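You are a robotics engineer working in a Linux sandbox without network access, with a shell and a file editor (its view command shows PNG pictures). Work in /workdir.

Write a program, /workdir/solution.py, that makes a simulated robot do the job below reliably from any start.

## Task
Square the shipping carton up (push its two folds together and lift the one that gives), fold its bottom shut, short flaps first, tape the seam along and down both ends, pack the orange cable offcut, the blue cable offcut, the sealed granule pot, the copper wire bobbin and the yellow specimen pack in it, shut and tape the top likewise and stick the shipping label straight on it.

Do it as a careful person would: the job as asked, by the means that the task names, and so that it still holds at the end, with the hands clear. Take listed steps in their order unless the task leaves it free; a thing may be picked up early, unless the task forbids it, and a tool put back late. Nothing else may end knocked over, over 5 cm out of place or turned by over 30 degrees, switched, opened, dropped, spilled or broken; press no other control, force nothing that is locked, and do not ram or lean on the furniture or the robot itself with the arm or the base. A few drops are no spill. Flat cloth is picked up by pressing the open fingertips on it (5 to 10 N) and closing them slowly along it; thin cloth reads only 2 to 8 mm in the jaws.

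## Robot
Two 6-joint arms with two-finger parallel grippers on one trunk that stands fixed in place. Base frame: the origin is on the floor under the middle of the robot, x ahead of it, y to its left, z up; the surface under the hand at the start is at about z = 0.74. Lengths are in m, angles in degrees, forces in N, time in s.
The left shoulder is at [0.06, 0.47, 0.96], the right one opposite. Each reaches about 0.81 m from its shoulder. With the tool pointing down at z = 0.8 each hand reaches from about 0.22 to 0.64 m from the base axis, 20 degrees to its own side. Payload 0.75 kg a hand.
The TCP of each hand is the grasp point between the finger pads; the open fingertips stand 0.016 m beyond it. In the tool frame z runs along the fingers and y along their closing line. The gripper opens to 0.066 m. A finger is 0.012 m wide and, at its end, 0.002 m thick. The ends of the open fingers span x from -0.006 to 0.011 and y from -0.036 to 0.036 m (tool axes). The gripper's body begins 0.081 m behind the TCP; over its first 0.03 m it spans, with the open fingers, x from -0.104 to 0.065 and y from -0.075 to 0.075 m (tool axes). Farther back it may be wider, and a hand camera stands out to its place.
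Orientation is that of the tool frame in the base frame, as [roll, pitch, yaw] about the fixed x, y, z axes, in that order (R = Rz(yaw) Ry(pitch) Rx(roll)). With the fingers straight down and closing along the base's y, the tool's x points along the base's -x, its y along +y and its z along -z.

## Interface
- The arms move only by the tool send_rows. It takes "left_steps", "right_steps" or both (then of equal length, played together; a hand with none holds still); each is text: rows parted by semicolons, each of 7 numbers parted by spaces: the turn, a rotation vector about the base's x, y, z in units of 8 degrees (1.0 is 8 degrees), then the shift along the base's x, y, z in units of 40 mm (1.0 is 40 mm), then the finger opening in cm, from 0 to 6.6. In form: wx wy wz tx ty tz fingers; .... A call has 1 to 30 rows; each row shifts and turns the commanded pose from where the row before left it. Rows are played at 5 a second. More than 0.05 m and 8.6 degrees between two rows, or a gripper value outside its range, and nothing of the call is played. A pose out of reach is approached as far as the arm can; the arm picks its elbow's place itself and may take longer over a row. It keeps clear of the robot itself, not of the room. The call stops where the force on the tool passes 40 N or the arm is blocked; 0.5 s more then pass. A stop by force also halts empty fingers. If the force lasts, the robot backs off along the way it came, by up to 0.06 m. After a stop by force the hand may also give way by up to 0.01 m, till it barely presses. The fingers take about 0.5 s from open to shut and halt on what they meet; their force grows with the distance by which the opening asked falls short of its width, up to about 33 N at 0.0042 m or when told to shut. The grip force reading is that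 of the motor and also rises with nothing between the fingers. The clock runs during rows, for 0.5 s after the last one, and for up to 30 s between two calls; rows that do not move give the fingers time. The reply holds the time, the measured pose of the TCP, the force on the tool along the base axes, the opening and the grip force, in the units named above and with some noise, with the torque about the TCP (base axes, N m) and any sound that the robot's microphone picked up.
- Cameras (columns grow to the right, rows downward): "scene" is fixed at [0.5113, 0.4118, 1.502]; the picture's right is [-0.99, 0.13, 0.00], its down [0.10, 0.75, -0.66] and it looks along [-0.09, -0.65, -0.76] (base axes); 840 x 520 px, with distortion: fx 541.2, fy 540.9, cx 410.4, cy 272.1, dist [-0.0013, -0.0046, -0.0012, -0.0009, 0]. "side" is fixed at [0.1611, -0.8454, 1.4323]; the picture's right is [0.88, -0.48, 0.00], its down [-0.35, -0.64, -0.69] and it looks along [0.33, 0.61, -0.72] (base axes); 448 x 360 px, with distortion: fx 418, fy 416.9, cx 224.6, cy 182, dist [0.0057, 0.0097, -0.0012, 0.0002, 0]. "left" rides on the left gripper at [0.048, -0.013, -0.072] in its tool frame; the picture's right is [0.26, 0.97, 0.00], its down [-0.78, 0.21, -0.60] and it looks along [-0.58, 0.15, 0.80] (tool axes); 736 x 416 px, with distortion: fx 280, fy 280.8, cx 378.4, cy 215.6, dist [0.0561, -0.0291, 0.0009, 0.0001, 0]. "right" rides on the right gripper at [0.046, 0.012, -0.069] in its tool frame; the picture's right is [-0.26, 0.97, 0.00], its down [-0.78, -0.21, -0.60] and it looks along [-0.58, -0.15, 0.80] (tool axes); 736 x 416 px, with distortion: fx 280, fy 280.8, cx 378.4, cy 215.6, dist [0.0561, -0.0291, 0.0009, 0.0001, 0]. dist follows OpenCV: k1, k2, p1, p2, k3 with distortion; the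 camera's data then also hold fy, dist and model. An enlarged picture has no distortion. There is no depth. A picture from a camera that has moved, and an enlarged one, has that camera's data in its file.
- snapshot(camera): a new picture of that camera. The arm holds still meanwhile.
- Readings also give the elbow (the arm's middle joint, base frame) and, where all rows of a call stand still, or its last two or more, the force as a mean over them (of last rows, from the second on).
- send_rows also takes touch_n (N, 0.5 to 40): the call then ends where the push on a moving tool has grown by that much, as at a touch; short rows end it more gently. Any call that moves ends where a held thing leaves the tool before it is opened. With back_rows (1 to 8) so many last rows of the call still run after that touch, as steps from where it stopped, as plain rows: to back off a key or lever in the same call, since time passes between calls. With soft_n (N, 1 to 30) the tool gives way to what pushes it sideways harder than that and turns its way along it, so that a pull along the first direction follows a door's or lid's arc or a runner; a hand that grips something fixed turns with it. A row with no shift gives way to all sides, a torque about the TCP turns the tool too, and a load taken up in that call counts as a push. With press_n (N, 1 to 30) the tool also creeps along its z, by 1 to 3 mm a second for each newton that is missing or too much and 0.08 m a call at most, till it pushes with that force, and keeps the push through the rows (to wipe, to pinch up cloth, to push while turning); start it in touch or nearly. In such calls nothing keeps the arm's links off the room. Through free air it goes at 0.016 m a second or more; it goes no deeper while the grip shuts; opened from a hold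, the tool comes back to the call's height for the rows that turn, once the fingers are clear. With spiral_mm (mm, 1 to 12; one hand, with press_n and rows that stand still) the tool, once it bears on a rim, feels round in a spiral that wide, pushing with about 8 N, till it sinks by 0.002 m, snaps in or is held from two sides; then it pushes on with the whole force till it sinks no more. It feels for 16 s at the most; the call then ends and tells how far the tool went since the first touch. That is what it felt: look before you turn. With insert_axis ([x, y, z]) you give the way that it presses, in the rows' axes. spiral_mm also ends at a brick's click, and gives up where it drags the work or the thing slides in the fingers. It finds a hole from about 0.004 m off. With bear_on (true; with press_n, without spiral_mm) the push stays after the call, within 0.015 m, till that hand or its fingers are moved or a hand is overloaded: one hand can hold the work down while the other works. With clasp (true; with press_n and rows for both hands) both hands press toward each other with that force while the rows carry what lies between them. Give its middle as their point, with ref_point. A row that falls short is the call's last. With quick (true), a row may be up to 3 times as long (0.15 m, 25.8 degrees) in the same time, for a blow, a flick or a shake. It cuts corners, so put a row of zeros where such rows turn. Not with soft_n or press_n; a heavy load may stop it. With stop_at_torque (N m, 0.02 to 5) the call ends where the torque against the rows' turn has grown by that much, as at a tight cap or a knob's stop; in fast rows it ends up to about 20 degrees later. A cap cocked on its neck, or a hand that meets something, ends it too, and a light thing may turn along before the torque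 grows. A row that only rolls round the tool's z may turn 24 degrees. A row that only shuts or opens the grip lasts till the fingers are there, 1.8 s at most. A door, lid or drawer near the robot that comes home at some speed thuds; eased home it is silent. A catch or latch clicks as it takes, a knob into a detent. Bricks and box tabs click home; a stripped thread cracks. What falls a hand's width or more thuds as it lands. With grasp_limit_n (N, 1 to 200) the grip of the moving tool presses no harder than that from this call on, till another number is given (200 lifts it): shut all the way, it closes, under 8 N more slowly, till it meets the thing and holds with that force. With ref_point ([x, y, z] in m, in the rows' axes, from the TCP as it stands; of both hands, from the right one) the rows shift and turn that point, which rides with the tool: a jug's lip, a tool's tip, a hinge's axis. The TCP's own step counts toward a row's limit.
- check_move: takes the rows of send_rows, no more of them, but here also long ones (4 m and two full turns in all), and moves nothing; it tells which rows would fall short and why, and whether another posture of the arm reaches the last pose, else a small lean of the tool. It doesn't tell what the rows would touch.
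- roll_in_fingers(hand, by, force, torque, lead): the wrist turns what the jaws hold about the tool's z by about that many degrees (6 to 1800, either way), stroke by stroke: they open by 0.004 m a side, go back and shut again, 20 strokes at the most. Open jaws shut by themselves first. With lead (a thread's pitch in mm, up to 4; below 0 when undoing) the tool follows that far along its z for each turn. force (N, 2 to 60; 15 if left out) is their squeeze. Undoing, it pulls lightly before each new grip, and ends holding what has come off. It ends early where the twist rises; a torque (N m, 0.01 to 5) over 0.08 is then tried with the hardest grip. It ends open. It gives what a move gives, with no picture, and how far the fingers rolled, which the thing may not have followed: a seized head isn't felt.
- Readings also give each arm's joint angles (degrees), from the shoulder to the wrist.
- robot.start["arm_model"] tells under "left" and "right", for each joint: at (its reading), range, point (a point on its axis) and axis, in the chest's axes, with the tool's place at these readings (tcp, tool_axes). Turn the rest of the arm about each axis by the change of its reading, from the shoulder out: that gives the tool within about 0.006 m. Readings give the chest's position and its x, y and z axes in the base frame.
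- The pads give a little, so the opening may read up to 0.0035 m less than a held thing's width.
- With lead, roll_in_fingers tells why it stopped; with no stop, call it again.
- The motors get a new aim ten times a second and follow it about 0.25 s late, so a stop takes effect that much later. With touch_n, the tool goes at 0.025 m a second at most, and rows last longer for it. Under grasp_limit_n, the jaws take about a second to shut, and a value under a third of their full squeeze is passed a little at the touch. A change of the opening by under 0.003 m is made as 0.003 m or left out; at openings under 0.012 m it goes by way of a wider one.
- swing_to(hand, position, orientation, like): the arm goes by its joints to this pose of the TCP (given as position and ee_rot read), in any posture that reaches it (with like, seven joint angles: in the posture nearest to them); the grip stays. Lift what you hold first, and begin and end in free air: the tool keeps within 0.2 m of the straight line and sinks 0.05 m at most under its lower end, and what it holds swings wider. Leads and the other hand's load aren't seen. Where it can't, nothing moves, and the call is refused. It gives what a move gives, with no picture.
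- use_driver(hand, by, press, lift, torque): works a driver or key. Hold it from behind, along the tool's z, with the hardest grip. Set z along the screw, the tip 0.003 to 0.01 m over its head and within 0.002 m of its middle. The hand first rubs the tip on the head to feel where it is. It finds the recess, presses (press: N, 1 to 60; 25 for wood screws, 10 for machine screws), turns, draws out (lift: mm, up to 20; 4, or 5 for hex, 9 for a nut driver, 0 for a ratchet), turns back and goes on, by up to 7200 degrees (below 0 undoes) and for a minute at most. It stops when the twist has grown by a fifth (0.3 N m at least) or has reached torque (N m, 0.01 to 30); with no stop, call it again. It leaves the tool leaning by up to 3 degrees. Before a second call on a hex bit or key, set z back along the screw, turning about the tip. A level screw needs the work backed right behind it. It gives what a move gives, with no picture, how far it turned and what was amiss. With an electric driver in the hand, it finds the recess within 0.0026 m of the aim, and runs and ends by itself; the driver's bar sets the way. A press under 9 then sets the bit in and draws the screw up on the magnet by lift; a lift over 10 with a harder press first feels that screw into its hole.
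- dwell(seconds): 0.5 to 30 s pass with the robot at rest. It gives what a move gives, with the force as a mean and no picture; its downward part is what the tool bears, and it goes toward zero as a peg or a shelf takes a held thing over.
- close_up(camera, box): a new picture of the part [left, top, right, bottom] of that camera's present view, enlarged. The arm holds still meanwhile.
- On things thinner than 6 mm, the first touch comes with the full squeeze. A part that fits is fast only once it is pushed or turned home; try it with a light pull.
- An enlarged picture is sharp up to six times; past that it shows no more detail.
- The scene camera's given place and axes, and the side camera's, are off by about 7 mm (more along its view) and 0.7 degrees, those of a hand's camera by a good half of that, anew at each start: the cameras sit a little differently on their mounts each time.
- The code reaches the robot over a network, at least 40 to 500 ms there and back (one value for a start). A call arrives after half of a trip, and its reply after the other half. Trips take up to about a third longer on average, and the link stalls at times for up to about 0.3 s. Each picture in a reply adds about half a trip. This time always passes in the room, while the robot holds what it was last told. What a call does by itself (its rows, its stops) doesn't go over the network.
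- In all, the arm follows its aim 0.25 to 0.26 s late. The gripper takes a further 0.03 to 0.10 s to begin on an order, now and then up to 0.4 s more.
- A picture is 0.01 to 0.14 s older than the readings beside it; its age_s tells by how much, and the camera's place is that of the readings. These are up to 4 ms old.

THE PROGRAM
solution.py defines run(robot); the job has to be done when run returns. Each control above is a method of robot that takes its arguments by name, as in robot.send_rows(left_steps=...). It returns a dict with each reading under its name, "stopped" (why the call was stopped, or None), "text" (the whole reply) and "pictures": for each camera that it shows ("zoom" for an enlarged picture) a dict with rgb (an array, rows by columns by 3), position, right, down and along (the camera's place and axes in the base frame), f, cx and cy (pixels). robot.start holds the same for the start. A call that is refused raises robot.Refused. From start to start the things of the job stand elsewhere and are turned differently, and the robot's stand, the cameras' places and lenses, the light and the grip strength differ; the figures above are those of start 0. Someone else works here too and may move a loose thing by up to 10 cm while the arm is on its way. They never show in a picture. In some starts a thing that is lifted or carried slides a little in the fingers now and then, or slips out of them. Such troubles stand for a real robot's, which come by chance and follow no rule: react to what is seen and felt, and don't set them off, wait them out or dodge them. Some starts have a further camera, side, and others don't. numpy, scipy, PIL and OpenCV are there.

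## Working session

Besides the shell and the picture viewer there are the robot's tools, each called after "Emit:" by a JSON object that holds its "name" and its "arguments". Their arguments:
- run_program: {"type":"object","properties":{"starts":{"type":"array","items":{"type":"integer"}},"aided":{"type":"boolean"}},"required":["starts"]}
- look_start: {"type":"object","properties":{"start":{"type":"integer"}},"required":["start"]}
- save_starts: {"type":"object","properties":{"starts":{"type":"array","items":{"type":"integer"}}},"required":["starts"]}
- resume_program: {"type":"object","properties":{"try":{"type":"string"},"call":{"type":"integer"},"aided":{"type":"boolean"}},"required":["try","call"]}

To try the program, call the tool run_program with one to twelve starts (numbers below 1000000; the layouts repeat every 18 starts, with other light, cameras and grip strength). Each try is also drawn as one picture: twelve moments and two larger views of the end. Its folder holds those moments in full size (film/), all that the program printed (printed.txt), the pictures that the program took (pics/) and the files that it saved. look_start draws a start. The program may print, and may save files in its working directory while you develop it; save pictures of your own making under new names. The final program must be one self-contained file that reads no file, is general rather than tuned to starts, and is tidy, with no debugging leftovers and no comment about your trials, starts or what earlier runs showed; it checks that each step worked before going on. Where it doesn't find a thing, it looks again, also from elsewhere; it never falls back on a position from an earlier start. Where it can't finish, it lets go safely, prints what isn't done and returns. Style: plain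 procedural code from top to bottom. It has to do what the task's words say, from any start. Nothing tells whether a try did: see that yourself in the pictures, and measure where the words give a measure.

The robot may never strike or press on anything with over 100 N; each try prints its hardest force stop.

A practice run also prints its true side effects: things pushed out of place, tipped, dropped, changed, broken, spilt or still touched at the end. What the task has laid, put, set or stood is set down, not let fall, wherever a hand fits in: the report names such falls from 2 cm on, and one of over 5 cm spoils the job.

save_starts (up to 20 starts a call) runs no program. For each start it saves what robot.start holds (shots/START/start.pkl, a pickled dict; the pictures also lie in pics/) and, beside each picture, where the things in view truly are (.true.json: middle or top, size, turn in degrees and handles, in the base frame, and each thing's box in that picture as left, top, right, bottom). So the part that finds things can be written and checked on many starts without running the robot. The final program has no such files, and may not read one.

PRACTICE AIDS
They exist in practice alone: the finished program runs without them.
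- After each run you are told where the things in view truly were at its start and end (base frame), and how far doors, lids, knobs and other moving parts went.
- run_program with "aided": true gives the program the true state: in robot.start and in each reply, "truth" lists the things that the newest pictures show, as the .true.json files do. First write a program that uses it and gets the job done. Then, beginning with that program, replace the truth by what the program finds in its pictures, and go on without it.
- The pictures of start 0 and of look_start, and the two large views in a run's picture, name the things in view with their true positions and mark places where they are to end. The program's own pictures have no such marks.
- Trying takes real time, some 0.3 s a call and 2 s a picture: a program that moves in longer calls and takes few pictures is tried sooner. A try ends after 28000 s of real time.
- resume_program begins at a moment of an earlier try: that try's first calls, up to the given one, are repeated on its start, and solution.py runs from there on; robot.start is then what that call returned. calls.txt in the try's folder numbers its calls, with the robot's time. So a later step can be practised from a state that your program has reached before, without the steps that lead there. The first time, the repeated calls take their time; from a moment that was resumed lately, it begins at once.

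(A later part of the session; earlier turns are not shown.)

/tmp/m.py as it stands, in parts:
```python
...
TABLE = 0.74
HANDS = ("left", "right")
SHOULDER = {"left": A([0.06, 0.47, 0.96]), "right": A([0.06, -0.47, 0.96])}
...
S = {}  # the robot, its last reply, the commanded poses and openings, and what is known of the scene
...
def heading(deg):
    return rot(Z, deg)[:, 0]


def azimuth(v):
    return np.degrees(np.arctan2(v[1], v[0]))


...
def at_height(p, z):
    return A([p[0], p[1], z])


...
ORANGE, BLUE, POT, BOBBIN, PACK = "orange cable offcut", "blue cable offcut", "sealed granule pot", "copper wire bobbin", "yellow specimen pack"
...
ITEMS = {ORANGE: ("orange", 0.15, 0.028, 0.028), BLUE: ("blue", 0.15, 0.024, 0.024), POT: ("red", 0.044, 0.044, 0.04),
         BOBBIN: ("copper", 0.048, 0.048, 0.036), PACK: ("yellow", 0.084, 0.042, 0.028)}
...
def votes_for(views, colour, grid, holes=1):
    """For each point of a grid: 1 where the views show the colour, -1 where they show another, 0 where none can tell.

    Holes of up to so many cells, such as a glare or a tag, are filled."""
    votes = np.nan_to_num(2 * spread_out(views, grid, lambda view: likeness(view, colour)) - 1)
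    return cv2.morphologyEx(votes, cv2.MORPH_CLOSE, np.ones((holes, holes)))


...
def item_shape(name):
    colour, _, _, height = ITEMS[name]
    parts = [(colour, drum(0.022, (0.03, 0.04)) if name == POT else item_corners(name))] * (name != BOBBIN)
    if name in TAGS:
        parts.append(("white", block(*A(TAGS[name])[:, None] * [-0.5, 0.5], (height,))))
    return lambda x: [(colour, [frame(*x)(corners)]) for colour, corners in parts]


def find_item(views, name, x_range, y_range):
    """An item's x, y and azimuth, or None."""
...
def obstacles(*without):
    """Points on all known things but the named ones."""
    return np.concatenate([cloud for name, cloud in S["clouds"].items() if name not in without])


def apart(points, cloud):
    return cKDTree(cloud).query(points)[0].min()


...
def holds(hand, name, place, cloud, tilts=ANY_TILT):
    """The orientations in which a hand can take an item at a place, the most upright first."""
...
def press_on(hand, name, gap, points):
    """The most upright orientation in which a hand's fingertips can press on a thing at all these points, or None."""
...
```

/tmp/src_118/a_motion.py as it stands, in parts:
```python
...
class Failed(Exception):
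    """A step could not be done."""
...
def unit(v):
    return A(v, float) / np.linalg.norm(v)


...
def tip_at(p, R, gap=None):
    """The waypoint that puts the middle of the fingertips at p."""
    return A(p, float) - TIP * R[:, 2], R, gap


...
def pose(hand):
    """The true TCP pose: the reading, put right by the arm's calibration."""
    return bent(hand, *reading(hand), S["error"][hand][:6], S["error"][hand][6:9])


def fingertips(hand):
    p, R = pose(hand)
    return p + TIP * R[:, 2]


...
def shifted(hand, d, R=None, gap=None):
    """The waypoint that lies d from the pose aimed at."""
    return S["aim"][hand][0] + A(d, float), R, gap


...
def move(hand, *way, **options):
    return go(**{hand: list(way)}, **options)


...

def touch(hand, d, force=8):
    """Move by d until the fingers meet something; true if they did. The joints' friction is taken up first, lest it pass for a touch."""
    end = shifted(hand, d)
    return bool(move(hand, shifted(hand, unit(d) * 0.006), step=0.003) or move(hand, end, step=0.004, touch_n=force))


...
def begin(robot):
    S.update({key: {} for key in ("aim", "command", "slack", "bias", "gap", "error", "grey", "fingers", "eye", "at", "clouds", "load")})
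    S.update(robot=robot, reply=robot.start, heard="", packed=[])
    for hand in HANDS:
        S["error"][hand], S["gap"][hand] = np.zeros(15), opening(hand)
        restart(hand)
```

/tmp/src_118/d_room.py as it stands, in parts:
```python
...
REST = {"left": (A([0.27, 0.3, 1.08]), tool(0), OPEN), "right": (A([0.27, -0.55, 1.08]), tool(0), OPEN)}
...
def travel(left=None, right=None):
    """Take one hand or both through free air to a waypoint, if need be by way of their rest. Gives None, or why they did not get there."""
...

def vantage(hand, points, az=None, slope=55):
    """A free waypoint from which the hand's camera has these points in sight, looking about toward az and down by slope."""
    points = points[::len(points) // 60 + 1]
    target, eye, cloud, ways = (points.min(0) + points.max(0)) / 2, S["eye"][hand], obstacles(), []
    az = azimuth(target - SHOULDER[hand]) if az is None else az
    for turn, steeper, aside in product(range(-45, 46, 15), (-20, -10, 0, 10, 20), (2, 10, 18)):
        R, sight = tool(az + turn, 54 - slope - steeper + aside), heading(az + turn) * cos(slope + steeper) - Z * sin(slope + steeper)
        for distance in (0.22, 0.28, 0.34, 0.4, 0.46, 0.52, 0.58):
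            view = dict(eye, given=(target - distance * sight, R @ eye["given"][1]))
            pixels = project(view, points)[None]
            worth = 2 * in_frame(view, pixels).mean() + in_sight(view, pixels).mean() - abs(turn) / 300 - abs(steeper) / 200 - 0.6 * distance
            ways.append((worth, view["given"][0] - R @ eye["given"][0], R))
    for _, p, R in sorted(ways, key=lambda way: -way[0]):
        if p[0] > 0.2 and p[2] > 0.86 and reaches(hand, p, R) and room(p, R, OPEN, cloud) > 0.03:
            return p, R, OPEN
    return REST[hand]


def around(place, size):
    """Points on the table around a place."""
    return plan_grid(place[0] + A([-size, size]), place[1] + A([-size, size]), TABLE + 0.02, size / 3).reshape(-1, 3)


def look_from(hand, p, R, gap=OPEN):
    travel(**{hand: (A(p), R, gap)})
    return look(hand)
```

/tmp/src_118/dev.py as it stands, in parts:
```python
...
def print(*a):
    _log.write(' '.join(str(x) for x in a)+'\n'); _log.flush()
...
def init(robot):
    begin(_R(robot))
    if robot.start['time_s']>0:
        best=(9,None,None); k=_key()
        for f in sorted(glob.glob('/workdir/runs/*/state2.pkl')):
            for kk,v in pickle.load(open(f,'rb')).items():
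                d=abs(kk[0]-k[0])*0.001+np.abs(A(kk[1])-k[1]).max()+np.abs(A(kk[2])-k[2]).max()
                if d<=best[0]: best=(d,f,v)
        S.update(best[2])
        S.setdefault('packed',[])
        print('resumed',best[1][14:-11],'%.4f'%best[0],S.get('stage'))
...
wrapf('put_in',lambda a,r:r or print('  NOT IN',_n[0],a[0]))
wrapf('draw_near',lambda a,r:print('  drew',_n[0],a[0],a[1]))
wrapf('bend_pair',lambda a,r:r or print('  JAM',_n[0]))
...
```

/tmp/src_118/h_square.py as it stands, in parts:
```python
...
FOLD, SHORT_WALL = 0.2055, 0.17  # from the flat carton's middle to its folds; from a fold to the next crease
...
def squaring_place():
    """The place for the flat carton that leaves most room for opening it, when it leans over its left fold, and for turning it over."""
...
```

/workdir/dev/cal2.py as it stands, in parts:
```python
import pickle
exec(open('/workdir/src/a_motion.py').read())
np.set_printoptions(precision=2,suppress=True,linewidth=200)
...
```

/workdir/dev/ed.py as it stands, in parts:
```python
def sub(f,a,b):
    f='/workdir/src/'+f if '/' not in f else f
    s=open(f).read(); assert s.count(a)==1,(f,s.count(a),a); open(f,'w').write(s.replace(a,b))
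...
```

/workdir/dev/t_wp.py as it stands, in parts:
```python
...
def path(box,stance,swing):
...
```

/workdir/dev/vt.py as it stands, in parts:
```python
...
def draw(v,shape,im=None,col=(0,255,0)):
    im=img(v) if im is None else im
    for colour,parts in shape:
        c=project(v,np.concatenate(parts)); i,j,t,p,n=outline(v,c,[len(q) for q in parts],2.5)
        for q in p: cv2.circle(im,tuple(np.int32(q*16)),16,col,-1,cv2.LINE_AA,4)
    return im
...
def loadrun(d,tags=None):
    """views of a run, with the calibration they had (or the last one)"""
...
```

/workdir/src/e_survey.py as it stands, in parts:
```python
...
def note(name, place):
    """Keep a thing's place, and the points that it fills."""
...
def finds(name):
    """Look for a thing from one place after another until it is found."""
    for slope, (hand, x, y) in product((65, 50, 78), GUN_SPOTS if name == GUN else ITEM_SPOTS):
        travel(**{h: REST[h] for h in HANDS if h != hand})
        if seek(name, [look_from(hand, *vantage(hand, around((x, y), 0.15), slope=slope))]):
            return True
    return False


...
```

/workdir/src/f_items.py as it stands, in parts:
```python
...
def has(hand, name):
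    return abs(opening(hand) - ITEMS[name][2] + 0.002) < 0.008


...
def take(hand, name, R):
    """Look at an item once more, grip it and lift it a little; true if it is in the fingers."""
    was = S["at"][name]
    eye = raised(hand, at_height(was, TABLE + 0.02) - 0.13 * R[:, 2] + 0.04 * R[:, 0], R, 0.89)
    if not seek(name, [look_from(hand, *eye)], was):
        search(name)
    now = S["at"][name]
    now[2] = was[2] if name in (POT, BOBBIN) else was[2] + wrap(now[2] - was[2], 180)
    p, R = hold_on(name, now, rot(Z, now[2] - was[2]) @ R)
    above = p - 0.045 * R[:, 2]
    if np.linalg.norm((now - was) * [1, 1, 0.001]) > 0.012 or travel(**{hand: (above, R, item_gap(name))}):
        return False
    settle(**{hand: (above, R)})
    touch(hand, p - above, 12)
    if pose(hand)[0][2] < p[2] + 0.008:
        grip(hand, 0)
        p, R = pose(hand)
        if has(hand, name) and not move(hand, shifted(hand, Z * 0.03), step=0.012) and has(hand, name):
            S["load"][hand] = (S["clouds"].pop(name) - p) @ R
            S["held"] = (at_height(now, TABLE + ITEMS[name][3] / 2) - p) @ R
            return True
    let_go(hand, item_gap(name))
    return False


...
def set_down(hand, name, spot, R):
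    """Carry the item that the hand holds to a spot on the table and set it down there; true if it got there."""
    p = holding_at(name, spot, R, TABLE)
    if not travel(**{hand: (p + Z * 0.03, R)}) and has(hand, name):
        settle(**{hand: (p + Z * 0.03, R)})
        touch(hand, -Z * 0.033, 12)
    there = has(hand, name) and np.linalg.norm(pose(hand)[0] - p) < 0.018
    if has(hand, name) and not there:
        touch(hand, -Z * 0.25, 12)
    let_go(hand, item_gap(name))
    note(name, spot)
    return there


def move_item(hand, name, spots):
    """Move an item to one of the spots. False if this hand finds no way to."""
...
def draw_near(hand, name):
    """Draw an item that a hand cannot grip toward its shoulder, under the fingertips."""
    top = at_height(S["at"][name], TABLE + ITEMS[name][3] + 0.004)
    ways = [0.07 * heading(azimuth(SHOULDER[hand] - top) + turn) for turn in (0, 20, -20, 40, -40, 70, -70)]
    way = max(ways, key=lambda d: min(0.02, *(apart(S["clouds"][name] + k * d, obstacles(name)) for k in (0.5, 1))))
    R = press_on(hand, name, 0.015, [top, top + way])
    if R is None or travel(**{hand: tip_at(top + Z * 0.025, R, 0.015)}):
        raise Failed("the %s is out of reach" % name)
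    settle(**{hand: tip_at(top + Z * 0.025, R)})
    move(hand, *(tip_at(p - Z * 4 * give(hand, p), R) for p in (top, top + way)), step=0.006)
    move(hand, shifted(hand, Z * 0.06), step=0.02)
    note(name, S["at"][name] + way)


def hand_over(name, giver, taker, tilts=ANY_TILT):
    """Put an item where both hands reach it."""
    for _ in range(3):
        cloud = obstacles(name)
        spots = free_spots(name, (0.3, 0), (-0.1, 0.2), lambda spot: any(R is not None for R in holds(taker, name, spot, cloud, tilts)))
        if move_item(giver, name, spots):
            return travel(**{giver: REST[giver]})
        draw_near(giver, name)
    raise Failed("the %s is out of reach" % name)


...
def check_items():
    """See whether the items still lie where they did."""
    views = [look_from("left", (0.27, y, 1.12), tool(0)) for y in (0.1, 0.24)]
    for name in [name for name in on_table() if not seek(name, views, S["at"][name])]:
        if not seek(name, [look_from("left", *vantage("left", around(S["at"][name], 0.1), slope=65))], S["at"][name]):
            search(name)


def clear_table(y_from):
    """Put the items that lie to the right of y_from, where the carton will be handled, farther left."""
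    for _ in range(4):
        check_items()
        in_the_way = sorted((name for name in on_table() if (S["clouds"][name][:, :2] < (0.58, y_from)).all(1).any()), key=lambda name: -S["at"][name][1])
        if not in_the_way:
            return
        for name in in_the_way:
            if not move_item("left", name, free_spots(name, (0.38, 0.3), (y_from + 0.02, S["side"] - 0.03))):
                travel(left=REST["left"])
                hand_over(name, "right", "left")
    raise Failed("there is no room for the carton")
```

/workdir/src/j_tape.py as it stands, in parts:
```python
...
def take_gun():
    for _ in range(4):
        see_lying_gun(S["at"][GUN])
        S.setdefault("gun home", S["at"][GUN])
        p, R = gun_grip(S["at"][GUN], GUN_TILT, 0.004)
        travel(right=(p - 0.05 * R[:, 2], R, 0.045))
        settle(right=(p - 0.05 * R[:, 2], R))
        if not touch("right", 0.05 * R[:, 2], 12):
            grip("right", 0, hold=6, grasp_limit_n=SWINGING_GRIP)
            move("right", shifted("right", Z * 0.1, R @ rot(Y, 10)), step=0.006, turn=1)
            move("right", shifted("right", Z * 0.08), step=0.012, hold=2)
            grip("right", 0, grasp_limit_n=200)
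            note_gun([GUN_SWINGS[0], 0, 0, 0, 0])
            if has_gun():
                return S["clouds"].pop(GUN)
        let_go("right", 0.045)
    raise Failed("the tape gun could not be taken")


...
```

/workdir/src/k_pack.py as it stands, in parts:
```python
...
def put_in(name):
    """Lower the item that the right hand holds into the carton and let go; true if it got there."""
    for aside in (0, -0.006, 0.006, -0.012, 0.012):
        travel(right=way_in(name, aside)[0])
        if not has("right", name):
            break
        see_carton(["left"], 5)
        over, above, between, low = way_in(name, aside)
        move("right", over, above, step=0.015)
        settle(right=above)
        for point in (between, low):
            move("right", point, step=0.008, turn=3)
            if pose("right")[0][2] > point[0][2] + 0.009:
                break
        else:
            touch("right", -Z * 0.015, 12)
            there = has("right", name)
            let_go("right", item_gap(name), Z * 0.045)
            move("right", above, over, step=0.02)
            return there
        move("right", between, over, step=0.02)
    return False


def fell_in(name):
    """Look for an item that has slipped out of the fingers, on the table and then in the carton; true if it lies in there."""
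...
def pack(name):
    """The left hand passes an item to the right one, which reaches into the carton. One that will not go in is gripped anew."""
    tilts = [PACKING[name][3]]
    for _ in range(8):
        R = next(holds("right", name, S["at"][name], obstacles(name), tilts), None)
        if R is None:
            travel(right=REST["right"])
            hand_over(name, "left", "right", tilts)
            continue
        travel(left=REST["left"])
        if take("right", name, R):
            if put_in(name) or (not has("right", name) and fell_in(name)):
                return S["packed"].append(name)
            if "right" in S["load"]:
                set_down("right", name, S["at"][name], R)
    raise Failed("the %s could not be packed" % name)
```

```bash
cd /workdir; sed -n 36,53p src/h_square.py; cat > /tmp/t2.py <<'EOF'
exec(open('/workdir/dev/vt.py').read())
st=list(pickle.load(open('/workdir/runs/124_start242/state2.pkl','rb')).values())[0]; S.update(st)
for k,v in S['at'].items(): print(k,v*[1000,1000,1])
goal=squaring_place(); print('goal',goal,max(0.03, goal[1] + FOLD + 0.14),S['side'])
yf=max(0.03, goal[1] + FOLD + 0.14)
for n in ITEMS: print(n,S['clouds'][n][:,1].min(),round(apart(S['clouds'][n],S['clouds'][PACK]),3),[len(list(holds(h,n,S['at'][n],obstacles(n)))) for h in HANDS])
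print('without blue',len(list(holds('left',PACK,S['at'][PACK],obstacles(PACK,BLUE)))),'without label',len(list(holds('left',PACK,S['at'][PACK],obstacles(PACK,'label')))))
top = at_height(S["at"][PACK], TABLE + 0.032)
for turn in (0,20,-20,40,-40,70,-70):
    d=0.07*heading(azimuth(SHOULDER['left']-top)+turn); print(turn,[round(apart(S['clouds'][PACK]+k*d,obstacles(PACK)),3) for k in(.5,1)],press_on('left',PACK,0.015,[top,top+d]) is not None)
EOF
python /tmp/t2.py; awk '($1>=316 && $1<=336)' runs/124_start240/trace.txt | cut -c1-150; cat > /tmp/t3.py <<'EOF'
exec(open('/workdir/dev/vt.py').read())
V=loadrun('124_start240'); V=V[0] if isinstance(V,tuple) else V
st=list(pickle.load(open('/workdir/runs/124_start240/state2.pkl','rb')).values())[-1]; S.update(st)
ims=[]
for v in V:
    n=int(os.path.basename(v['file']).split('_')[0]) if 'file' in v else None
    if v['camera']=='right' and v.get('tag')=='take' and abs(v['given'][0][1])<0.15:
        x=find_item([v],BLUE,(0.124,0.524),(-0.18,0.22)); print(n,v['given'][0],None if x is None else x*[1000,1000,1])
        if x is not None: ims.append(draw(v,item_shape(BLUE)(x)))
cv2.imwrite('/tmp/a.png',np.concatenate(ims[-6:-4],1))
EOF
python /tmp/t3.py 2>&1 | tail -20; sed -n 30,36p dev/vt.py
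```

```text
def squaring_place():
    """The place for the flat carton that leaves most room for opening it, when it leans over its left fold, and for turning it over."""
    cloud = obstacles("flat", *ITEMS)

    def worth(flat):
        point = at_height(tube_of(flat), LYING_CLASP)
        poses = [*at_folds(flat, TABLE).items(), ("left", pushing(flat)), *clasp_on(point, flat[2], 90, 90, 0.025).items(),
                 *clasp_on(at_height(point, FLIP_HEIGHT), flat[2], 90, 180).items()]
        along, across, up = ((cloud - at_height(flat, TABLE)) @ rot(Z, flat[2])).T
        beside = np.max([np.abs(across) - 0.137, along - FOLD, 0.7 * (-FOLD - np.clip(up - LAST_PUSH, 0, 0.08) - along)], 0).min()
        least = min(beside, flat[0] - S["edge"] - 0.035, margin(poses, cloud), 0.025)
        return least - 0.03 * np.linalg.norm((flat - [0.35, -0.3, -90]) * [1, 1, 0.004])

    return max(map(A, product(np.arange(0.32, 0.42, 0.01), np.arange(-0.38, -0.14, 0.01), range(-99, -77, 3))), key=worth)


flat [ 456.   -344.16  -70.39]
tape gun [ 382.72 -670.76   18.59]
label [558.8  -15.41  -1.75]
orange cable offcut [357.59 -24.61  28.94]
blue cable offcut [508.76 188.1  -18.19]
sealed granule pot [315.44  86.15 -90.36]
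copper wire bobbin [394.68  92.22 -87.3 ]
yellow specimen pack [553.87 101.74  19.39]
goal [  0.33  -0.27 -90.  ] 0.0755000000000001 0.3959999999999999
orange cable offcut -0.07315336167812347 0.113 [35, 47]
blue cable offcut 0.15328435599803925 0.021 [43, 0]
sealed granule pot 0.06414789706468582 0.171 [126, 33]
copper wire bobbin 0.06824386119842529 0.09 [105, 8]
yellow specimen pack 0.06798295676708221 0.0 [1, 0]
without blue 1 without label 10
0 [np.float64(0.006), np.float64(0.002)] True
20 [np.float64(0.015), np.float64(0.016)] True
-20 [np.float64(0.002), np.float64(0.003)] True
40 [np.float64(0.027), np.float64(0.021)] True
-40 [np.float64(0.002), np.float64(0.002)] True
70 [np.float64(0.019), np.float64(0.01)] True
-70 [np.float64(0.003), np.float64(0.004)] True
316 t788 grip:243<let_go:945<set_down:988 l(326 26 741) e(-1 1 3) F(-3 2 -1) g40.3
317 t790 let_go:946<set_down:988<move_item:1003 l(327 21 813) e(0 -4 6) F(0 1 -5) g40.3
318 t793 travel:777<hand_over:1071<pack:1808 l(274 291 1078) e(3 -9 14) F(0 1 -4) g66.0
319 t794 travel:777<pack:1810 l(270 303 1067) e(0 3 3) F(5 -6 5) g66.0
320 t799 travel:777<look_from:810<take:953 r(335 -24 863) e(-1 -6 -11) F(3 3 4) g65.5
322 t801 travel:777<pack:1810 l(269 300 1063) e(-1 0 -1) F(0 0 4) g66.0
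323 t802 travel:777<look_from:810<take:953 r(372 -57 871) e(-2 0 -3) F(-10 -13 -1) g65.5
325 t803 travel:777<pack:1810 l(271 299 1064) e(1 -1 0) F(-5 3 -6) g66.0
326 t805 travel:777<look_from:810<take:953 r(351 -46 875) e(2 2 1) F(9 13 0) g65.5
328 t806 travel:777<pack:1810 l(270 300 1064) e(0 0 0) F(5 -6 3) g66.0
329 t808 travel:777<look_from:810<take:953 r(373 -59 874) e(0 -2 0) F(-11 -12 -1) g65.5
331 t809 travel:777<pack:1810 l(270 301 1064) e(0 1 0) F(3 -2 1) g66.0
332 t810 travel:777<look_from:810<take:953 r(349 -42 876) e(1 1 2) F(8 13 -1) g65.5
334 t816 travel:777<pack:1807 r(273 -547 1073) e(3 3 9) F(6 -2 5) g65.5
335 t820 travel:777<look_from:810<take:953 l(344 -41 868) e(-4 2 -12) F(-7 14 -2) g66.0
329 [ 0.3  -0.07  0.95] None
370 [ 0.34 -0.07  0.95] [342.53 -25.27 -72.45]
373 [ 0.39 -0.1   0.96] [342.22 -24.76 -72.5 ]
376 [ 0.36 -0.1   0.96] [342.25 -24.41 -72.44]
379 [ 0.39 -0.1   0.96] [335.94  -5.13 -72.47]
382 [ 0.35 -0.09  0.96] [342.49 -25.29 -72.48]
401 [ 0.34 -0.07  0.95] [322.04  21.25 -72.63]
        f=js.pop(k[0])[0]; S['reply']=l['reply']; S['grey'].update(l['grey']); S['error']=l['error']
        if tags and not any(t in l['tag'] for t in tags): continue
        v=view_of(l['camera'],lib.loadpic(f)); v.update(tag=l['tag'],truth={t['name']:t for t in l['reply'].get('truth',[])},extra=l['extra'],file=f,reply=l['reply']); V.append(v)
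    for h in HANDS:
        s=[v['bright'] for v in V if v['camera']==h and v['tag']=='survey']
        if s and 'finger_mask' in globals(): S['fingers'][h]=finger_mask([v for v in V if v['camera']==h and v['tag']=='survey'])
    return V
```

View /tmp/a.png

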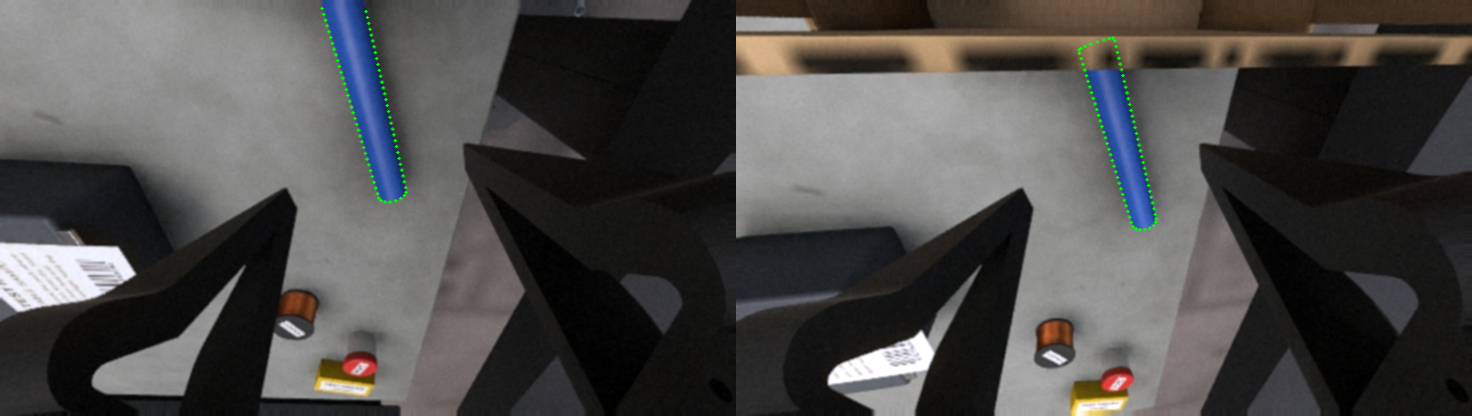

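```bash
cd /workdir; sed -n 1,183p src/b_vision.py | grep -v "^$" | sed -n 1,175p
```

```text
# ---------------------------------------------------------------- pictures
# hue from, hue to, strength from, strength to, least brightness; all against the grey of the table
COLOURS = {"card": (42, 95, 0.14, 0.55, 0.25), "yellow": (76, 100, 0.42, 9, 0.2), "tape": (48, 75, 0.5, 9, 0.2),
           "orange": (20, 48, 0.36, 9, 0.3), "copper": (25, 55, 0.4, 9, 0.1), "red": (-12, 17, 0.25, 9, 0.2),
           "blue": (200, 260, 0.25, 9, 0.15)}
DARK = 0.36
MARGIN = 8
PLATFORM_FRONT, PLATFORM_TOP = 0.17, 0.833
def view_of(camera, picture):
    """A picture without its distortion, with the camera's data and, for a hand's camera, that hand's reading."""
    K = A([[picture["f"], 0, picture["cx"]], [0, picture.get("fy", picture["f"]), picture["cy"]], [0, 0, 1]])
    size = picture["rgb"].shape[1::-1]
    maps = cv2.initUndistortRectifyMap(K, A(picture.get("dist", np.zeros(5)), float), None, K, size, cv2.CV_32FC1)
    rgb = cv2.remap(np.ascontiguousarray(picture["rgb"], np.float32), *maps, cv2.INTER_LINEAR, borderMode=cv2.BORDER_REPLICATE)
    view = dict(camera=camera, K=K, size=A(size), given=(A(picture["position"]), A([picture[k] for k in ("right", "down", "along")]).T),
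                read=reading(camera) if camera in HANDS else None)
    rgb = cv2.GaussianBlur(rgb, (0, 0), 0.7)
    if camera not in S["grey"]:
        S["grey"][camera] = table_grey(view, rgb)
    view["rgb"] = rgb / S["grey"][camera]
    red, green, blue = np.log(view["rgb"] + 0.04).transpose(2, 0, 1)
    burnt = (rgb[..., :2].min(2) > 246) & (green > blue)  # where red and green are overexposed, only a trace of a warm colour is left
    red, blue = np.where(burnt, (green + 0.03, blue - np.clip(0.3 - green + blue, 0, 1.2 * (green - blue))), (red, blue))
    view.update(hue=np.degrees(np.arctan2(green - blue, red - green)), strength=np.hypot(red - green, green - blue),
                bright=view["rgb"].max(2), white=np.minimum(green, blue) / 0.3, dull=-np.minimum(green, blue) / 0.3)
    view["open"] = camera in HANDS and opening(camera) > OPEN - 0.004
    return view
def table_grey(view, rgb):
    spots = np.mgrid[0.25:0.62:0.004, -0.7:0.3:0.004, TABLE:TABLE + 1].reshape(3, -1).T
    colours = sample(rgb, project(view, spots)[None])[0]
    steps = np.abs(np.diff(np.log(colours + 5), axis=1))
    return np.median(colours[(steps.max(1) < 0.17) & (colours[:, 1] > 65)], 0).astype(np.float32)
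def look(camera):
    return view_of(camera, S["robot"].snapshot(camera=camera)["pictures"][camera])
def placed(view, error=None):
    """The true place and axes of the camera that took a picture."""
    if not view["read"]:
        return view["given"]
    error = S["error"][view["camera"]] if error is None else error
    if view.get("known", (None,))[0] != error.tobytes():
        (p, R), (place, axes) = view["read"], view["given"]
        q, Q = bent(view["camera"], p, R, error[:6], error[6:9])
        view["known"] = error.tobytes(), (q + Q @ R.T @ (place - p + axes @ error[9:12]), Q @ R.T @ axes @ turned(error[12:]))
    return view["known"][1]
def project(view, points, error=None):
    place, axes = placed(view, error)
    d = (A(points) - place) @ axes
    return d[..., :2] / np.maximum(d[..., 2:], 0.01) * np.diag(view["K"])[:2] + view["K"][:2, 2]
def on_level(view, pixels, z):
    """Where the rays through these pixels meet the height z."""
    place, axes = placed(view)
    flat = (A(pixels, float) - view["K"][:2, 2]) / np.diag(view["K"])[:2]
    rays = flat @ axes[:, :2].T + axes[:, 2]
    return place + rays * (z - place[2]) / np.minimum(rays[..., 2:], -0.02)
def sample(image, pixels):
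    return cv2.remap(image, np.float32(np.clip(pixels, -9, 9999)), None, cv2.INTER_LINEAR, borderValue=0)
def in_frame(view, pixels):
    return ((pixels > MARGIN) & (pixels < view["size"] - MARGIN)).all(-1)
def in_sight(view, pixels):
    """Which of these pixels lie in the picture and are not hidden by the hand's own fingers or the robot's platform."""
    fingers = S["fingers"][view["camera"]] if view["open"] and view["camera"] in S["fingers"] else np.float32(view["bright"] < DARK)
    return in_frame(view, pixels) & (sample(fingers, pixels) < 0.5) & (on_level(view, pixels, PLATFORM_TOP)[..., 0] > PLATFORM_FRONT + 0.008)
def ramp(value, at, width):
    return np.clip((value - at) / width + 0.5, 0, 1)
def likeness(view, colour):
    """How much each pixel looks like a colour, from 0 to 1."""
    if colour not in view:
        first, last, weak, strong, dim = COLOURS[colour]
        off = np.abs(wrap(view["hue"] - (first + last) / 2))
        view[colour] = np.float32(ramp(-off, (first - last) / 2, 8) * ramp(view["strength"], weak, 0.6 * weak)
                                  * ramp(-view["strength"], -strong, 0.15) * ramp(view["bright"], dim, 0.1))
    return view[colour]
# ---------------------------------------------------------------- fitting shapes to outlines
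def outline(view, corners, sizes, clear):
    """Points on the outline of a union of convex parts, each as two corners, a share between them and an outward normal."""
    ends = np.cumsum([0, *sizes])
    hulls = [a + cv2.convexHull(np.float32(corners[a:b]), returnPoints=False)[:, 0] for a, b in zip(ends, ends[1:])]
    cover = np.zeros(view["size"][::-1], np.float32)
    for hull in hulls:
        cv2.fillConvexPoly(cover, np.int32(np.round(corners[hull] * 16)), 1, shift=4)
    i, j = np.concatenate(hulls), np.concatenate([np.roll(hull, -1) for hull in hulls])
    length = np.linalg.norm(corners[j] - corners[i], axis=1)
    count = np.clip(np.round(length / 6), 1, 400).astype(int) * (length > 1)
    i, j, t = np.repeat(i, count), np.repeat(j, count), np.concatenate([(np.arange(n) + 0.5) / max(n, 1) for n in count])[:, None]
    points, normals = corners[i] * (1 - t) + corners[j] * t, (corners[j] - corners[i]) @ [[0, -1], [1, 0]] / np.repeat(length, count)[:, None]
    beyond = sample(cover, points[None] + normals[None] * np.linspace(2, clear, 4)[:, None, None]) if len(i) else np.zeros((1, 0))
    keep = in_frame(view, points) & (beyond.max(0) < 0.5)
    return i[keep], j[keep], t[keep], points[keep], normals[keep]
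def match(view, corners, sizes, colour, width):
    """Seek the edge of a colour across the outline, up to width pixels off. Dark pixels may be fingers and tell nothing."""
    i, j, t, points, normals = outline(view, corners, sizes, max(2.5, width / 2))
    steps = np.arange(-width - 2, width + 2.01, 0.5)
    pixels = points[:, None] + normals[:, None] * steps[:, None]
    if not len(i):
        return i, j, t, points, normals, 0
    like, lit = sample(likeness(view, colour), pixels), in_sight(view, pixels)
    if colour in COLOURS:
        lit &= (sample(view["bright"], pixels) > DARK) | (like > 0.5)
    drop = (like[:, :-8] - like[:, 8:]) * lit[:, 8:] * lit[:, :-8]
    offsets = steps[4:-4]
    best = np.argmax(np.minimum(drop, 1 + drop / 10) * (1 - 0.35 * (offsets / width) ** 2), 1)
    peak = drop[np.arange(len(i)), best]
    weights = np.maximum(drop - 0.4 * peak[:, None], 0) * (np.abs(np.arange(len(offsets)) - best[:, None]) <= 6)
    found = peak > 0.5
    edges = points + normals * (weights @ offsets / (weights.sum(1) + 1e-9))[:, None]
    seen = found | (lit[:, len(steps) // 2 - 5] & lit[:, len(steps) // 2 + 5])
    return i[found], j[found], t[found], edges[found], normals[found], seen.sum()
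def fit(views, shape, guess, spread, widths=(20, 12, 6, 3), errors=None, more=None):
    """Fit the parameters of a shape, a list of (colour, convex parts), to its outlines in the views.
    Gives the parameters, how far each may still be off, and for each view how many outline points agree and how many were seen."""
    guess, spread = A(guess, float), A(spread, float)
    x = guess.copy()
    def drawn(x):
        bodies = [(colour, np.concatenate(parts), [len(part) for part in parts]) for colour, parts in shape(x)]
        return [(view, project(view, points, errors and errors(x)[view["camera"]]), sizes, colour)
                for view in views for colour, points, sizes in bodies]
    def misses(x):
        return [((c[i] * (1 - t) + c[j] * t - edges) * normals).sum(1) for (_, c, _, _), (i, j, t, edges, normals, _) in zip(drawn(x), matches)]
    def misfit(x):
        return np.concatenate([*misses(x), more(x) if more else []])
    for width in widths:
        matches = [match(*body, width) for body in drawn(x)]
        r = misfit(x)
        J = np.stack([(misfit(x + step) - r) / 0.01 for step in np.diag(spread) * 0.01], 1)
        move_by, held = np.zeros(len(x)), len(r) - (len(more(x)) if more else 0)
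        for scale in np.geomspace(width / 2, max(1, width / 6), 6):
            weights = np.r_[0.1 / (1 + ((r + J @ move_by)[:held] / scale) ** 2) ** 2 / max(1, width / 4), np.ones(len(r) - held)]
            H = J.T @ (J * weights[:, None]) + np.eye(len(x))
            move_by = -np.linalg.solve(H, J.T @ (weights * r) + (x - guess) / spread)
        x = x + move_by * spread
    agree = A([((np.abs(miss) < 2).sum(), m[5]) for miss, m in zip(misses(x), matches)]).reshape(len(views), -1, 2).sum(1)
    return x, np.sqrt(np.diag(np.linalg.inv(H))) * spread, agree
def frame(x, y, az, z=TABLE):
    """A function that takes points from a thing's own axes to the base frame."""
    R = rot(Z, az)
    return lambda points: A(points, float) @ R.T + [x, y, z]
def block(x, y, z):
    return A([(a, b, c) for a in x for b in y for c in z], float)
def drum(radius, z, centre=(0, 0), corners=16):
    return A([(centre[0] + radius * cos(a), centre[1] + radius * sin(a), h) for a in np.arange(corners) * 360 / corners for h in z])
```

```bash
cd /workdir; cat > /tmp/e2.py <<'EOF'
exec(open('dev/ed.py').read())
sub('src/a_motion.py','''def touch(hand, d, force=8):
    """Move by d until the fingers meet something; true if they did. The joints' friction is taken up first, lest it pass for a touch."""
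    end = shifted(hand, d)
    return bool(move(hand, shifted(hand, unit(d) * 0.006), step=0.003) or move(hand, end, step=0.004, touch_n=force))
''','''def touch(hand, d):
    """Move by d until the fingers meet something; true if they did. The joints' friction is taken up first, lest it pass for a touch."""
    end = shifted(hand, d)
    return bool(move(hand, shifted(hand, unit(d) * 0.006), step=0.003) or move(hand, end, step=0.004, touch_n=12))


def feel_along(hand, d, within=0.008):
    """Move by d, and go on after a touch as long as the fingers still get ahead; true if they come that near to the end."""
    end, short = S["aim"][hand][0] + d, 1
    while touch(hand, end - S["aim"][hand][0]):
        before, short = short, (end - pose(hand)[0]) @ unit(d)
        if not within < short < before - 0.003:
            return short <= within
    return True
''')
sub('src/f_items.py','touch(hand, p - above, 12)','feel_along(hand, p - above)')
sub('src/f_items.py','touch(hand, -Z * 0.033, 12)','feel_along(hand, -Z * 0.033, 0.012)')
sub('src/f_items.py','touch(hand, -Z * 0.25, 12)','feel_along(hand, -Z * 0.25)')
sub('src/j_tape.py','if not touch("right", 0.05 * R[:, 2], 12):','if feel_along("right", 0.05 * R[:, 2], 0.003):')
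sub('src/d_room.py','''def vantage(''','''def give_way_to(hand):
    """Take the other hand to its rest."""
    travel(**{h: REST[h] for h in HANDS if h != hand})


def vantage(''')
sub('src/e_survey.py','travel(**{h: REST[h] for h in HANDS if h != hand})','give_way_to(hand)')
sub('src/f_items.py','''    was = S["at"][name]
    eye =''','''    give_way_to(hand)
    was = S["at"][name]
    eye =''')
sub('src/f_items.py','''"""Draw an item that a hand cannot grip toward its shoulder, under the fingertips."""''','''"""Draw an item that a hand cannot grip toward its shoulder, under the fingertips; false if they do not get to it."""''')
sub('src/f_items.py','''    if R is None or travel(**{hand: tip_at(top + Z * 0.025, R, 0.015)}):
        raise Failed("the %s is out of reach" % name)
''','''    give_way_to(hand)
    if R is None or travel(**{hand: tip_at(top + Z * 0.025, R, 0.015)}):
        return False
''')
sub('src/f_items.py','''    note(name, S["at"][name] + way)
''','''    note(name, S["at"][name] + way)
    return True
''')
sub('src/f_items.py','''    """Put an item where both hands reach it."""
    for _ in range(3):''','''    """Put an item where the taker can grip it. What the giver cannot do, the taker tries itself."""
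    for _ in range(4):''')
sub('src/f_items.py','''        if move_item(giver, name, spots):
            return travel(**{giver: REST[giver]})
        draw_near(giver, name)
''','''        if move_item(giver, name, spots) or move_item(taker, name, spots):
            return give_way_to(taker)
        if not (draw_near(giver, name) or draw_near(taker, name)):
            break
''')
sub('src/f_items.py','''                travel(left=REST["left"])
                hand_over(''','''                hand_over(''')
sub('src/f_items.py','''    for _ in range(4):
        check_items()''','''    for _ in range(5):
        check_items()''')
sub('src/k_pack.py','''    for _ in range(8):
        R = next(holds("right", name, S["at"][name], obstacles(name), tilts), None)
        if R is None:
            travel(right=REST["right"])
            hand_over(name, "left", "right", tilts)
            continue
        travel(left=REST["left"])
        if take("right", name, R):
            if put_in(name) or (not has("right", name) and fell_in(name)):
                return S["packed"].append(name)
            if "right" in S["load"]:
                set_down("right", name, S["at"][name], R)
''','''    for attempt in range(15):
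        R = next(holds("right", name, S["at"][name], obstacles(name), tilts), None)
        if R is None or attempt % 5 == 4:
            hand_over(name, "left", "right", tilts)
        elif take("right", name, R):
            if put_in(name) or (not has("right", name) and fell_in(name)):
                return S["packed"].append(name)
            if "right" in S["load"]:
                give_way_to("right")
                set_down("right", name, S["at"][name], R)
''')
sub('src/k_pack.py','''    """Lower the item that the right hand holds into the carton and let go; true if it got there."""
    for aside in (0, -0.006, 0.006, -0.012, 0.012):''','''    """Lower the item that the right hand holds into the carton and let go; true if it got there. It may lie on one that fell in."""
    spare = 0.026 if S["fallen"] and name != BOBBIN else 0.009
    for aside in (0, -0.006, 0.006, -0.012, 0.012):''')
sub('src/k_pack.py','''        for point in (between, low):
            move("right", point, step=0.008, turn=3)
            if pose("right")[0][2] > point[0][2] + 0.009:
                break
        else:
            touch("right", -Z * 0.015, 12)
''','''        for point, higher in ((between, 0.009), (low, spare)):
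            move("right", point, step=0.008, turn=3)
            if pose("right")[0][2] > point[0][2] + higher:
                break
        else:
            if pose("right")[0][2] < low[0][2] + 0.009:
                touch("right", -Z * 0.015)
''')
sub('src/k_pack.py','''    travel(left=REST["left"])
    for slope in (82, 70):
        if (votes_for([look_from("right", *vantage("right", around(centre, 0.09), az, slope))], ITEMS[name][0], floor) > 0).sum() > 20:
            return True
''','''    give_way_to("right")
    for slope in (82, 70):
        if (votes_for([look_from("right", *vantage("right", around(centre, 0.09), az, slope))], ITEMS[name][0], floor) > 0).sum() > 20:
            S["fallen"] = True
            return True
''')
sub('src/a_motion.py','heard="", packed=[])','heard="", packed=[], fallen=False)')
EOF
python /tmp/e2.py; cat > dev/chk.py <<'EOF'
import builtins,symtable,glob,re
src=''.join(open(f).read() for f in sorted(glob.glob('/workdir/src/[a-z]_*.py')))
g={}; exec(src,g); used=set()
def walk(t,top=False):
    for s in t.get_symbols():
        if s.is_referenced(): used.add(s.get_name())
        if not top and s.is_global() and s.is_referenced() and s.get_name() not in g and not hasattr(builtins,s.get_name()): print('UNDEFINED',s.get_name(),t.get_name())
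    for c in t.get_children(): walk(c)
walk(symtable.symtable(src,'s','exec'),True)
print('unused',[n for n in g if n not in used and n not in('run','__builtins__')], 'lines',src.count('\n'),'longest',max(map(len,src.split('\n'))))
EOF
python dev/chk.py
```

```text
unused [] lines 2004 longest 168
```

```bash
cd /workdir; sed -i "s/S.setdefault('packed',\[\])/S.setdefault('packed',[]); S.setdefault('fallen',False)/; s/print('  drew',_n\[0\],a\[0\],a\[1\])/print('  drew',_n[0],a[0],a[1],r)/" src/dev.py; ./b.sh dev/s1.py dev/s8.py; cat > /tmp/smoke.py <<'EOF'
import json,pickle,os,builtins,symtable
os.chdir('/tmp')
src=open('/workdir/solution.py').read()
g={}; exec(src,g)
def walk(t,top=False):
    for s in t.get_symbols():
        if not top and s.is_global() and s.is_referenced() and s.get_name() not in g and not hasattr(builtins,s.get_name()): builtins.print('UNDEFINED',s.get_name(),t.get_name())
    for c in t.get_children(): walk(c)
walk(symtable.symtable(src,'s','exec'),True)
class R:
    Refused=RuntimeError
    def send_rows(s,**k): raise SystemExit('reached send_rows')
r=R(); r.start=pickle.load(open('/workdir/shots/4/start.pkl','rb')); r.start['truth']=json.load(open('/workdir/shots/4/pics/000_scene.true.json'))['things']
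try: g['run'](r)
except SystemExit as e: builtins.print(e)
EOF
python /tmp/smoke.py; rm -rf /tmp/src_125; cp -r src /tmp/src_125
```

```text
reached send_rows
```

Emit:
{"name": "run_program", "arguments": {"starts": [242,237,243,240,244,245,246,248,249,250,251,239], "aided": true}}

```text
start 242: the program ran to its end; ended at 161 s after 76 calls; force stops 0; side effects: none; picture: runs/125_start242/film.png
truly, at the start (base frame, m): orange cable offcut middle [0.353, -0.02, 0.754], turned 29.0 degrees; shipping carton inside top [0.382, -0.28, 0.828], turned -70.0 degrees; blue cable offcut middle [0.502, 0.194, 0.752], turned 162.0 degrees; sealed granule pot middle [0.309, 0.091, 0.76], turned 156.0 degrees; copper wire bobbin middle [0.39, 0.097, 0.758], turned -88.0 degrees; yellow specimen pack middle [0.547, 0.108, 0.754], turned -70.0 degrees; shipping label middle [0.556, -0.01, 0.815], turned -91.0 degrees; spindle tube middle [0.5, 0.75, 0.788], turned -90.0 degrees; shipping carton left bottom flap middle [0.328, -0.262, 0.749], turned to 0.0 degrees (shut 90.0, open 0.0); shipping carton left wall middle [0.412, -0.231, 0.749], turned to 2.0 degrees (shut 90.0, open 0.0); shipping carton front bottom flap middle [0.336, -0.296, 0.742], turned to 0.0 degrees (shut 90.0, open 0.0); drum stave middle [0.461, 0.833, 0.792], turned 180.0 degrees; drum stave middle [0.503, 0.833, 0.792], turned 180.0 degrees; shipping carton left top flap middle [0.497, -0.2, 0.749], turned to 0.0 degrees (shut 90.0, open 0.0); shipping carton front top flap middle [0.512, -0.232, 0.742], turned to 0.0 degrees (shut 90.0, open 0.0); drum stave middle [0.545, 0.833, 0.792], turned 180.0 degrees
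truly, at the end (base frame, m): shipping carton middle [0.424, -0.264, 0.742], turned -70.0 degrees; orange cable offcut middle [0.353, -0.02, 0.754], turned 29.0 degrees; shipping carton inside top [0.382, -0.28, 0.828], turned -70.0 degrees; blue cable offcut middle [0.501, 0.186, 0.752], turned 132.0 degrees; sealed granule pot middle [0.309, 0.091, 0.76], turned 156.0 degrees; copper wire bobbin middle [0.39, 0.097, 0.758], turned -88.0 degrees; yellow specimen pack middle [0.477, 0.121, 0.754], turned -70.0 degrees; shipping label middle [0.556, -0.01, 0.815], turned -91.0 degrees; shipping carton back bottom flap middle [0.394, -0.456, 0.752], turned to 0.0 degrees (shut 90.0, open 0.0); shipping carton right bottom flap middle [0.41, -0.488, 0.745], turned to -0.0 degrees (shut 90.0, open 0.0); red tape gun middle [0.466, -0.626, 0.769], turned 19.0 degrees; shipping carton back wall middle [0.483, -0.424, 0.752], turned to 178.0 degrees (shut 90.0, open 0.0); shipping carton right wall middle [0.495, -0.457, 0.745], turned to 2.0 degrees (shut 90.0, open 0.0); shipping carton front bottom flap middle [0.336, -0.296, 0.742], turned to 0.0 degrees (shut 90.0, open 0.0)
truly, parts that move: shipping carton left bottom flap turns from 90 (shut) to 0 (open) degrees: 0 at the start, 0 to 0 on the way, 0 at the end; shipping carton left wall turns from 90 (shut) to 0 (open) degrees: 2 at the start, 2 to 2 on the way, 2 at the end; shipping carton front bottom flap turns from 90 (shut) to 0 (open) degrees: 0 at the start, 0 to 0 on the way, 0 at the end; shipping carton left top flap turns from 90 (shut) to 0 (open) degrees: 0 at the start, 0 to 0 on the way, 0 at the end; shipping carton front top flap turns from 90 (shut) to 0 (open) degrees: 0 at the start, 0 to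 0 on the way, 0 at the end; shipping carton back bottom flap turns from 90 (shut) to 0 (open) degrees: 0 at the start, 0 to 0 on the way, 0 at the end; shipping carton right bottom flap turns from 90 (shut) to 0 (open) degrees: -0 at the start, -0 to -0 on the way, -0 at the end; shipping carton back wall turns from 90 (shut) to 0 (open) degrees: 178 at the start, 178 to 178 on the way, 178 at the end

start 237: the program ran to its end; ended at 1586 s after 756 calls; force stops 5, the hardest at 40 N; side effects: none; picture: runs/125_start237/film.png
truly, at the start (base frame, m): shipping carton middle [0.362, -0.08, 0.742], turned -89.0 degrees; orange cable offcut middle [0.452, 0.087, 0.754], turned 176.0 degrees; shipping carton inside top [0.317, -0.08, 0.828], turned -89.0 degrees; blue cable offcut middle [0.359, 0.176, 0.752], turned 23.0 degrees; sealed granule pot middle [0.311, 0.283, 0.76], turned 16.0 degrees; copper wire bobbin middle [0.636, 0.252, 0.758], turned 179.0 degrees; yellow specimen pack middle [0.434, 0.341, 0.754], turned 131.0 degrees; shipping label middle [0.594, 0.145, 0.815], turned -104.0 degrees; shipping carton left wall middle [0.362, -0.045, 0.749], turned to 2.0 degrees (shut 90.0, open 0.0); shipping carton left bottom flap middle [0.272, -0.046, 0.749], turned to 0.0 degrees (shut 90.0, open 0.0); shipping carton front bottom flap middle [0.268, -0.081, 0.742], turned to 0.0 degrees (shut 90.0, open 0.0); shipping carton back wall middle [0.364, -0.25, 0.752], turned to 178.0 degrees (shut 90.0, open 0.0); shipping carton left top flap middle [0.452, -0.044, 0.749], turned to 0.0 degrees (shut 90.0, open 0.0); shipping carton front top flap middle [0.456, -0.079, 0.742], turned to 0.0 degrees (shut 90.0, open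 0.0); shipping carton back bottom flap middle [0.27, -0.251, 0.752], turned to 0.0 degrees (shut 90.0, open 0.0); shipping carton back top flap middle [0.457, -0.249, 0.752], turned to 0.0 degrees (shut 90.0, open 0.0)
truly, at the end (base frame, m): shipping carton middle [0.443, -0.095, 0.792], turned -51.0 degrees; orange cable offcut middle [0.391, -0.098, 0.761], turned 129.0 degrees; shipping carton inside top [0.376, -0.15, 0.748], turned -51.0 degrees; blue cable offcut middle [0.314, -0.162, 0.759], turned -54.0 degrees; sealed granule pot middle [0.369, -0.154, 0.763], turned -66.0 degrees; copper wire bobbin middle [0.373, -0.149, 0.801], turned 43.0 degrees; yellow specimen pack middle [0.33, -0.088, 0.761], turned -141.0 degrees; shipping label middle [0.391, -0.103, 0.845], turned -143.0 degrees; shipping carton right top flap middle [0.425, -0.211, 0.839], turned to 90.1 degrees (shut 90.0, open 0.0)
truly, parts that move: shipping carton left wall turns from 90 (shut) to 0 (open) degrees: 2 at the start, 2 to 135 on the way, 89.9 at the end; shipping carton left bottom flap turns from 90 (shut) to 0 (open) degrees: 0 at the start, -27.4 to 143.7 on the way, 89.7 at the end; shipping carton front bottom flap turns from 90 (shut) to 0 (open) degrees: 0 at the start, 0 to 90.3 on the way, 90 at the end; shipping carton back wall turns from 90 (shut) to 0 (open) degrees: 178 at the start, 45 to 178 on the way, 90.1 at the end; shipping carton left top flap turns from 90 (shut) to 0 (open) degrees: 0 at the start, -25.1 to 137 on the way, 90 at the end; shipping carton front top flap turns from 90 (shut) to 0 (open) degrees: 0 at the start, -1 to 90.3 on the way, 90.3 at the end; shipping carton back bottom flap turns from 90 (shut) to 0 (open) degrees: 0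 at the start, 0 to 90.3 on the way, 90 at the end; shipping carton back top flap turns from 90 (shut) to 0 (open) degrees: 0 at the start, -1.6 to 90.3 on the way, 89.9 at the end

start 243: the program ran to its end; ended at 1382 s after 571 calls; force stops 0; side effects: ship orange was dropped, not set down; ship bobbin was dropped, not set down; picture: runs/125_start243/film.png
truly, at the start (base frame, m): shipping carton middle [0.42, -0.266, 0.742], turned -82.0 degrees; orange cable offcut middle [0.316, -0.094, 0.754], turned 11.0 degrees; shipping carton inside top [0.376, -0.272, 0.828], turned -82.0 degrees; blue cable offcut middle [0.381, 0.009, 0.752], turned -168.0 degrees; sealed granule pot middle [0.254, 0.07, 0.76], turned 144.0 degrees; copper wire bobbin middle [0.339, 0.16, 0.758], turned -112.0 degrees; yellow specimen pack middle [0.46, 0.145, 0.754], turned -30.0 degrees; shipping label middle [0.531, -0.001, 0.815], turned -116.0 degrees; shipping carton back bottom flap middle [0.35, -0.447, 0.752], turned to 0.0 degrees (shut 90.0, open 0.0); shipping carton back wall middle [0.443, -0.435, 0.752], turned to 178.0 degrees (shut 90.0, open 0.0); shipping carton front bottom flap middle [0.327, -0.279, 0.742], turned to 0.0 degrees (shut 90.0, open 0.0); shipping carton left bottom flap middle [0.326, -0.243, 0.749], turned to 0.0 degrees (shut 90.0, open 0.0); shipping carton left wall middle [0.416, -0.231, 0.749], turned to 2.0 degrees (shut 90.0, open 0.0); shipping carton right bottom flap middle [0.358, -0.481, 0.745], turned to -0.0 degrees (shut 90.0, open 0.0); shipping carton right wall middle [0.447, -0.47, 0.745], turned to 2.0 degrees (shut 90.0, open 0.0); shipping carton back top flap middle [0.536, -0.422, 0.752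], turned to 0.0 degrees (shut 90.0, open 0.0)
truly, at the end (base frame, m): shipping carton middle [0.428, -0.079, 0.793], turned -40.0 degrees; orange cable offcut middle [0.361, -0.116, 0.762], turned -36.0 degrees; shipping carton inside top [0.373, -0.146, 0.748], turned -40.0 degrees; blue cable offcut middle [0.321, -0.169, 0.759], turned 143.0 degrees; sealed granule pot middle [0.362, -0.165, 0.775], turned 34.0 degrees; copper wire bobbin middle [0.235, -0.038, 0.758], turned -73.0 degrees; yellow specimen pack middle [0.301, -0.119, 0.768], turned 98.0 degrees; shipping label middle [0.531, -0.001, 0.815], turned -116.0 degrees; red tape gun middle [0.434, -0.667, 0.769], turned -12.0 degrees; shipping carton back top flap middle [0.319, -0.214, 0.886], turned to 1.3 degrees (shut 90.0, open 0.0); shipping carton back wall middle [0.319, -0.214, 0.792], turned to 90.7 degrees (shut 90.0, open 0.0)
truly, parts that move: shipping carton back bottom flap turns from 90 (shut) to 0 (open) degrees: 0 at the start, 0 to 90.3 on the way, 89.7 at the end; shipping carton back wall turns from 90 (shut) to 0 (open) degrees: 178 at the start, 45 to 178 on the way, 90.7 at the end; shipping carton front bottom flap turns from 90 (shut) to 0 (open) degrees: 0 at the start, 0 to 90.3 on the way, 89.7 at the end; shipping carton left bottom flap turns from 90 (shut) to 0 (open) degrees: 0 at the start, -30 to 144.7 on the way, 89.7 at the end; shipping carton left wall turns from 90 (shut) to 0 (open) degrees: 2 at the start, 2 to 135 on the way, 89.3 at the end; shipping carton right bottom flap turns from 90 (shut) to 0 (open) degrees: -0 at the start, -32.3 to 149.2 on the way, 89.7 at the end; shipping carton right wall turns from 90 (shut) to 0 (open) degrees: 2 at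 the start, 2 to 135 on the way, 89.3 at the end; shipping carton back top flap turns from 90 (shut) to 0 (open) degrees: 0 at the start, 0 to 12.5 on the way, 1.3 at the end

start 240: the program ran to its end; ended at 1693 s after 671 calls; force stops 0; side effects: none; picture: runs/125_start240/film.png
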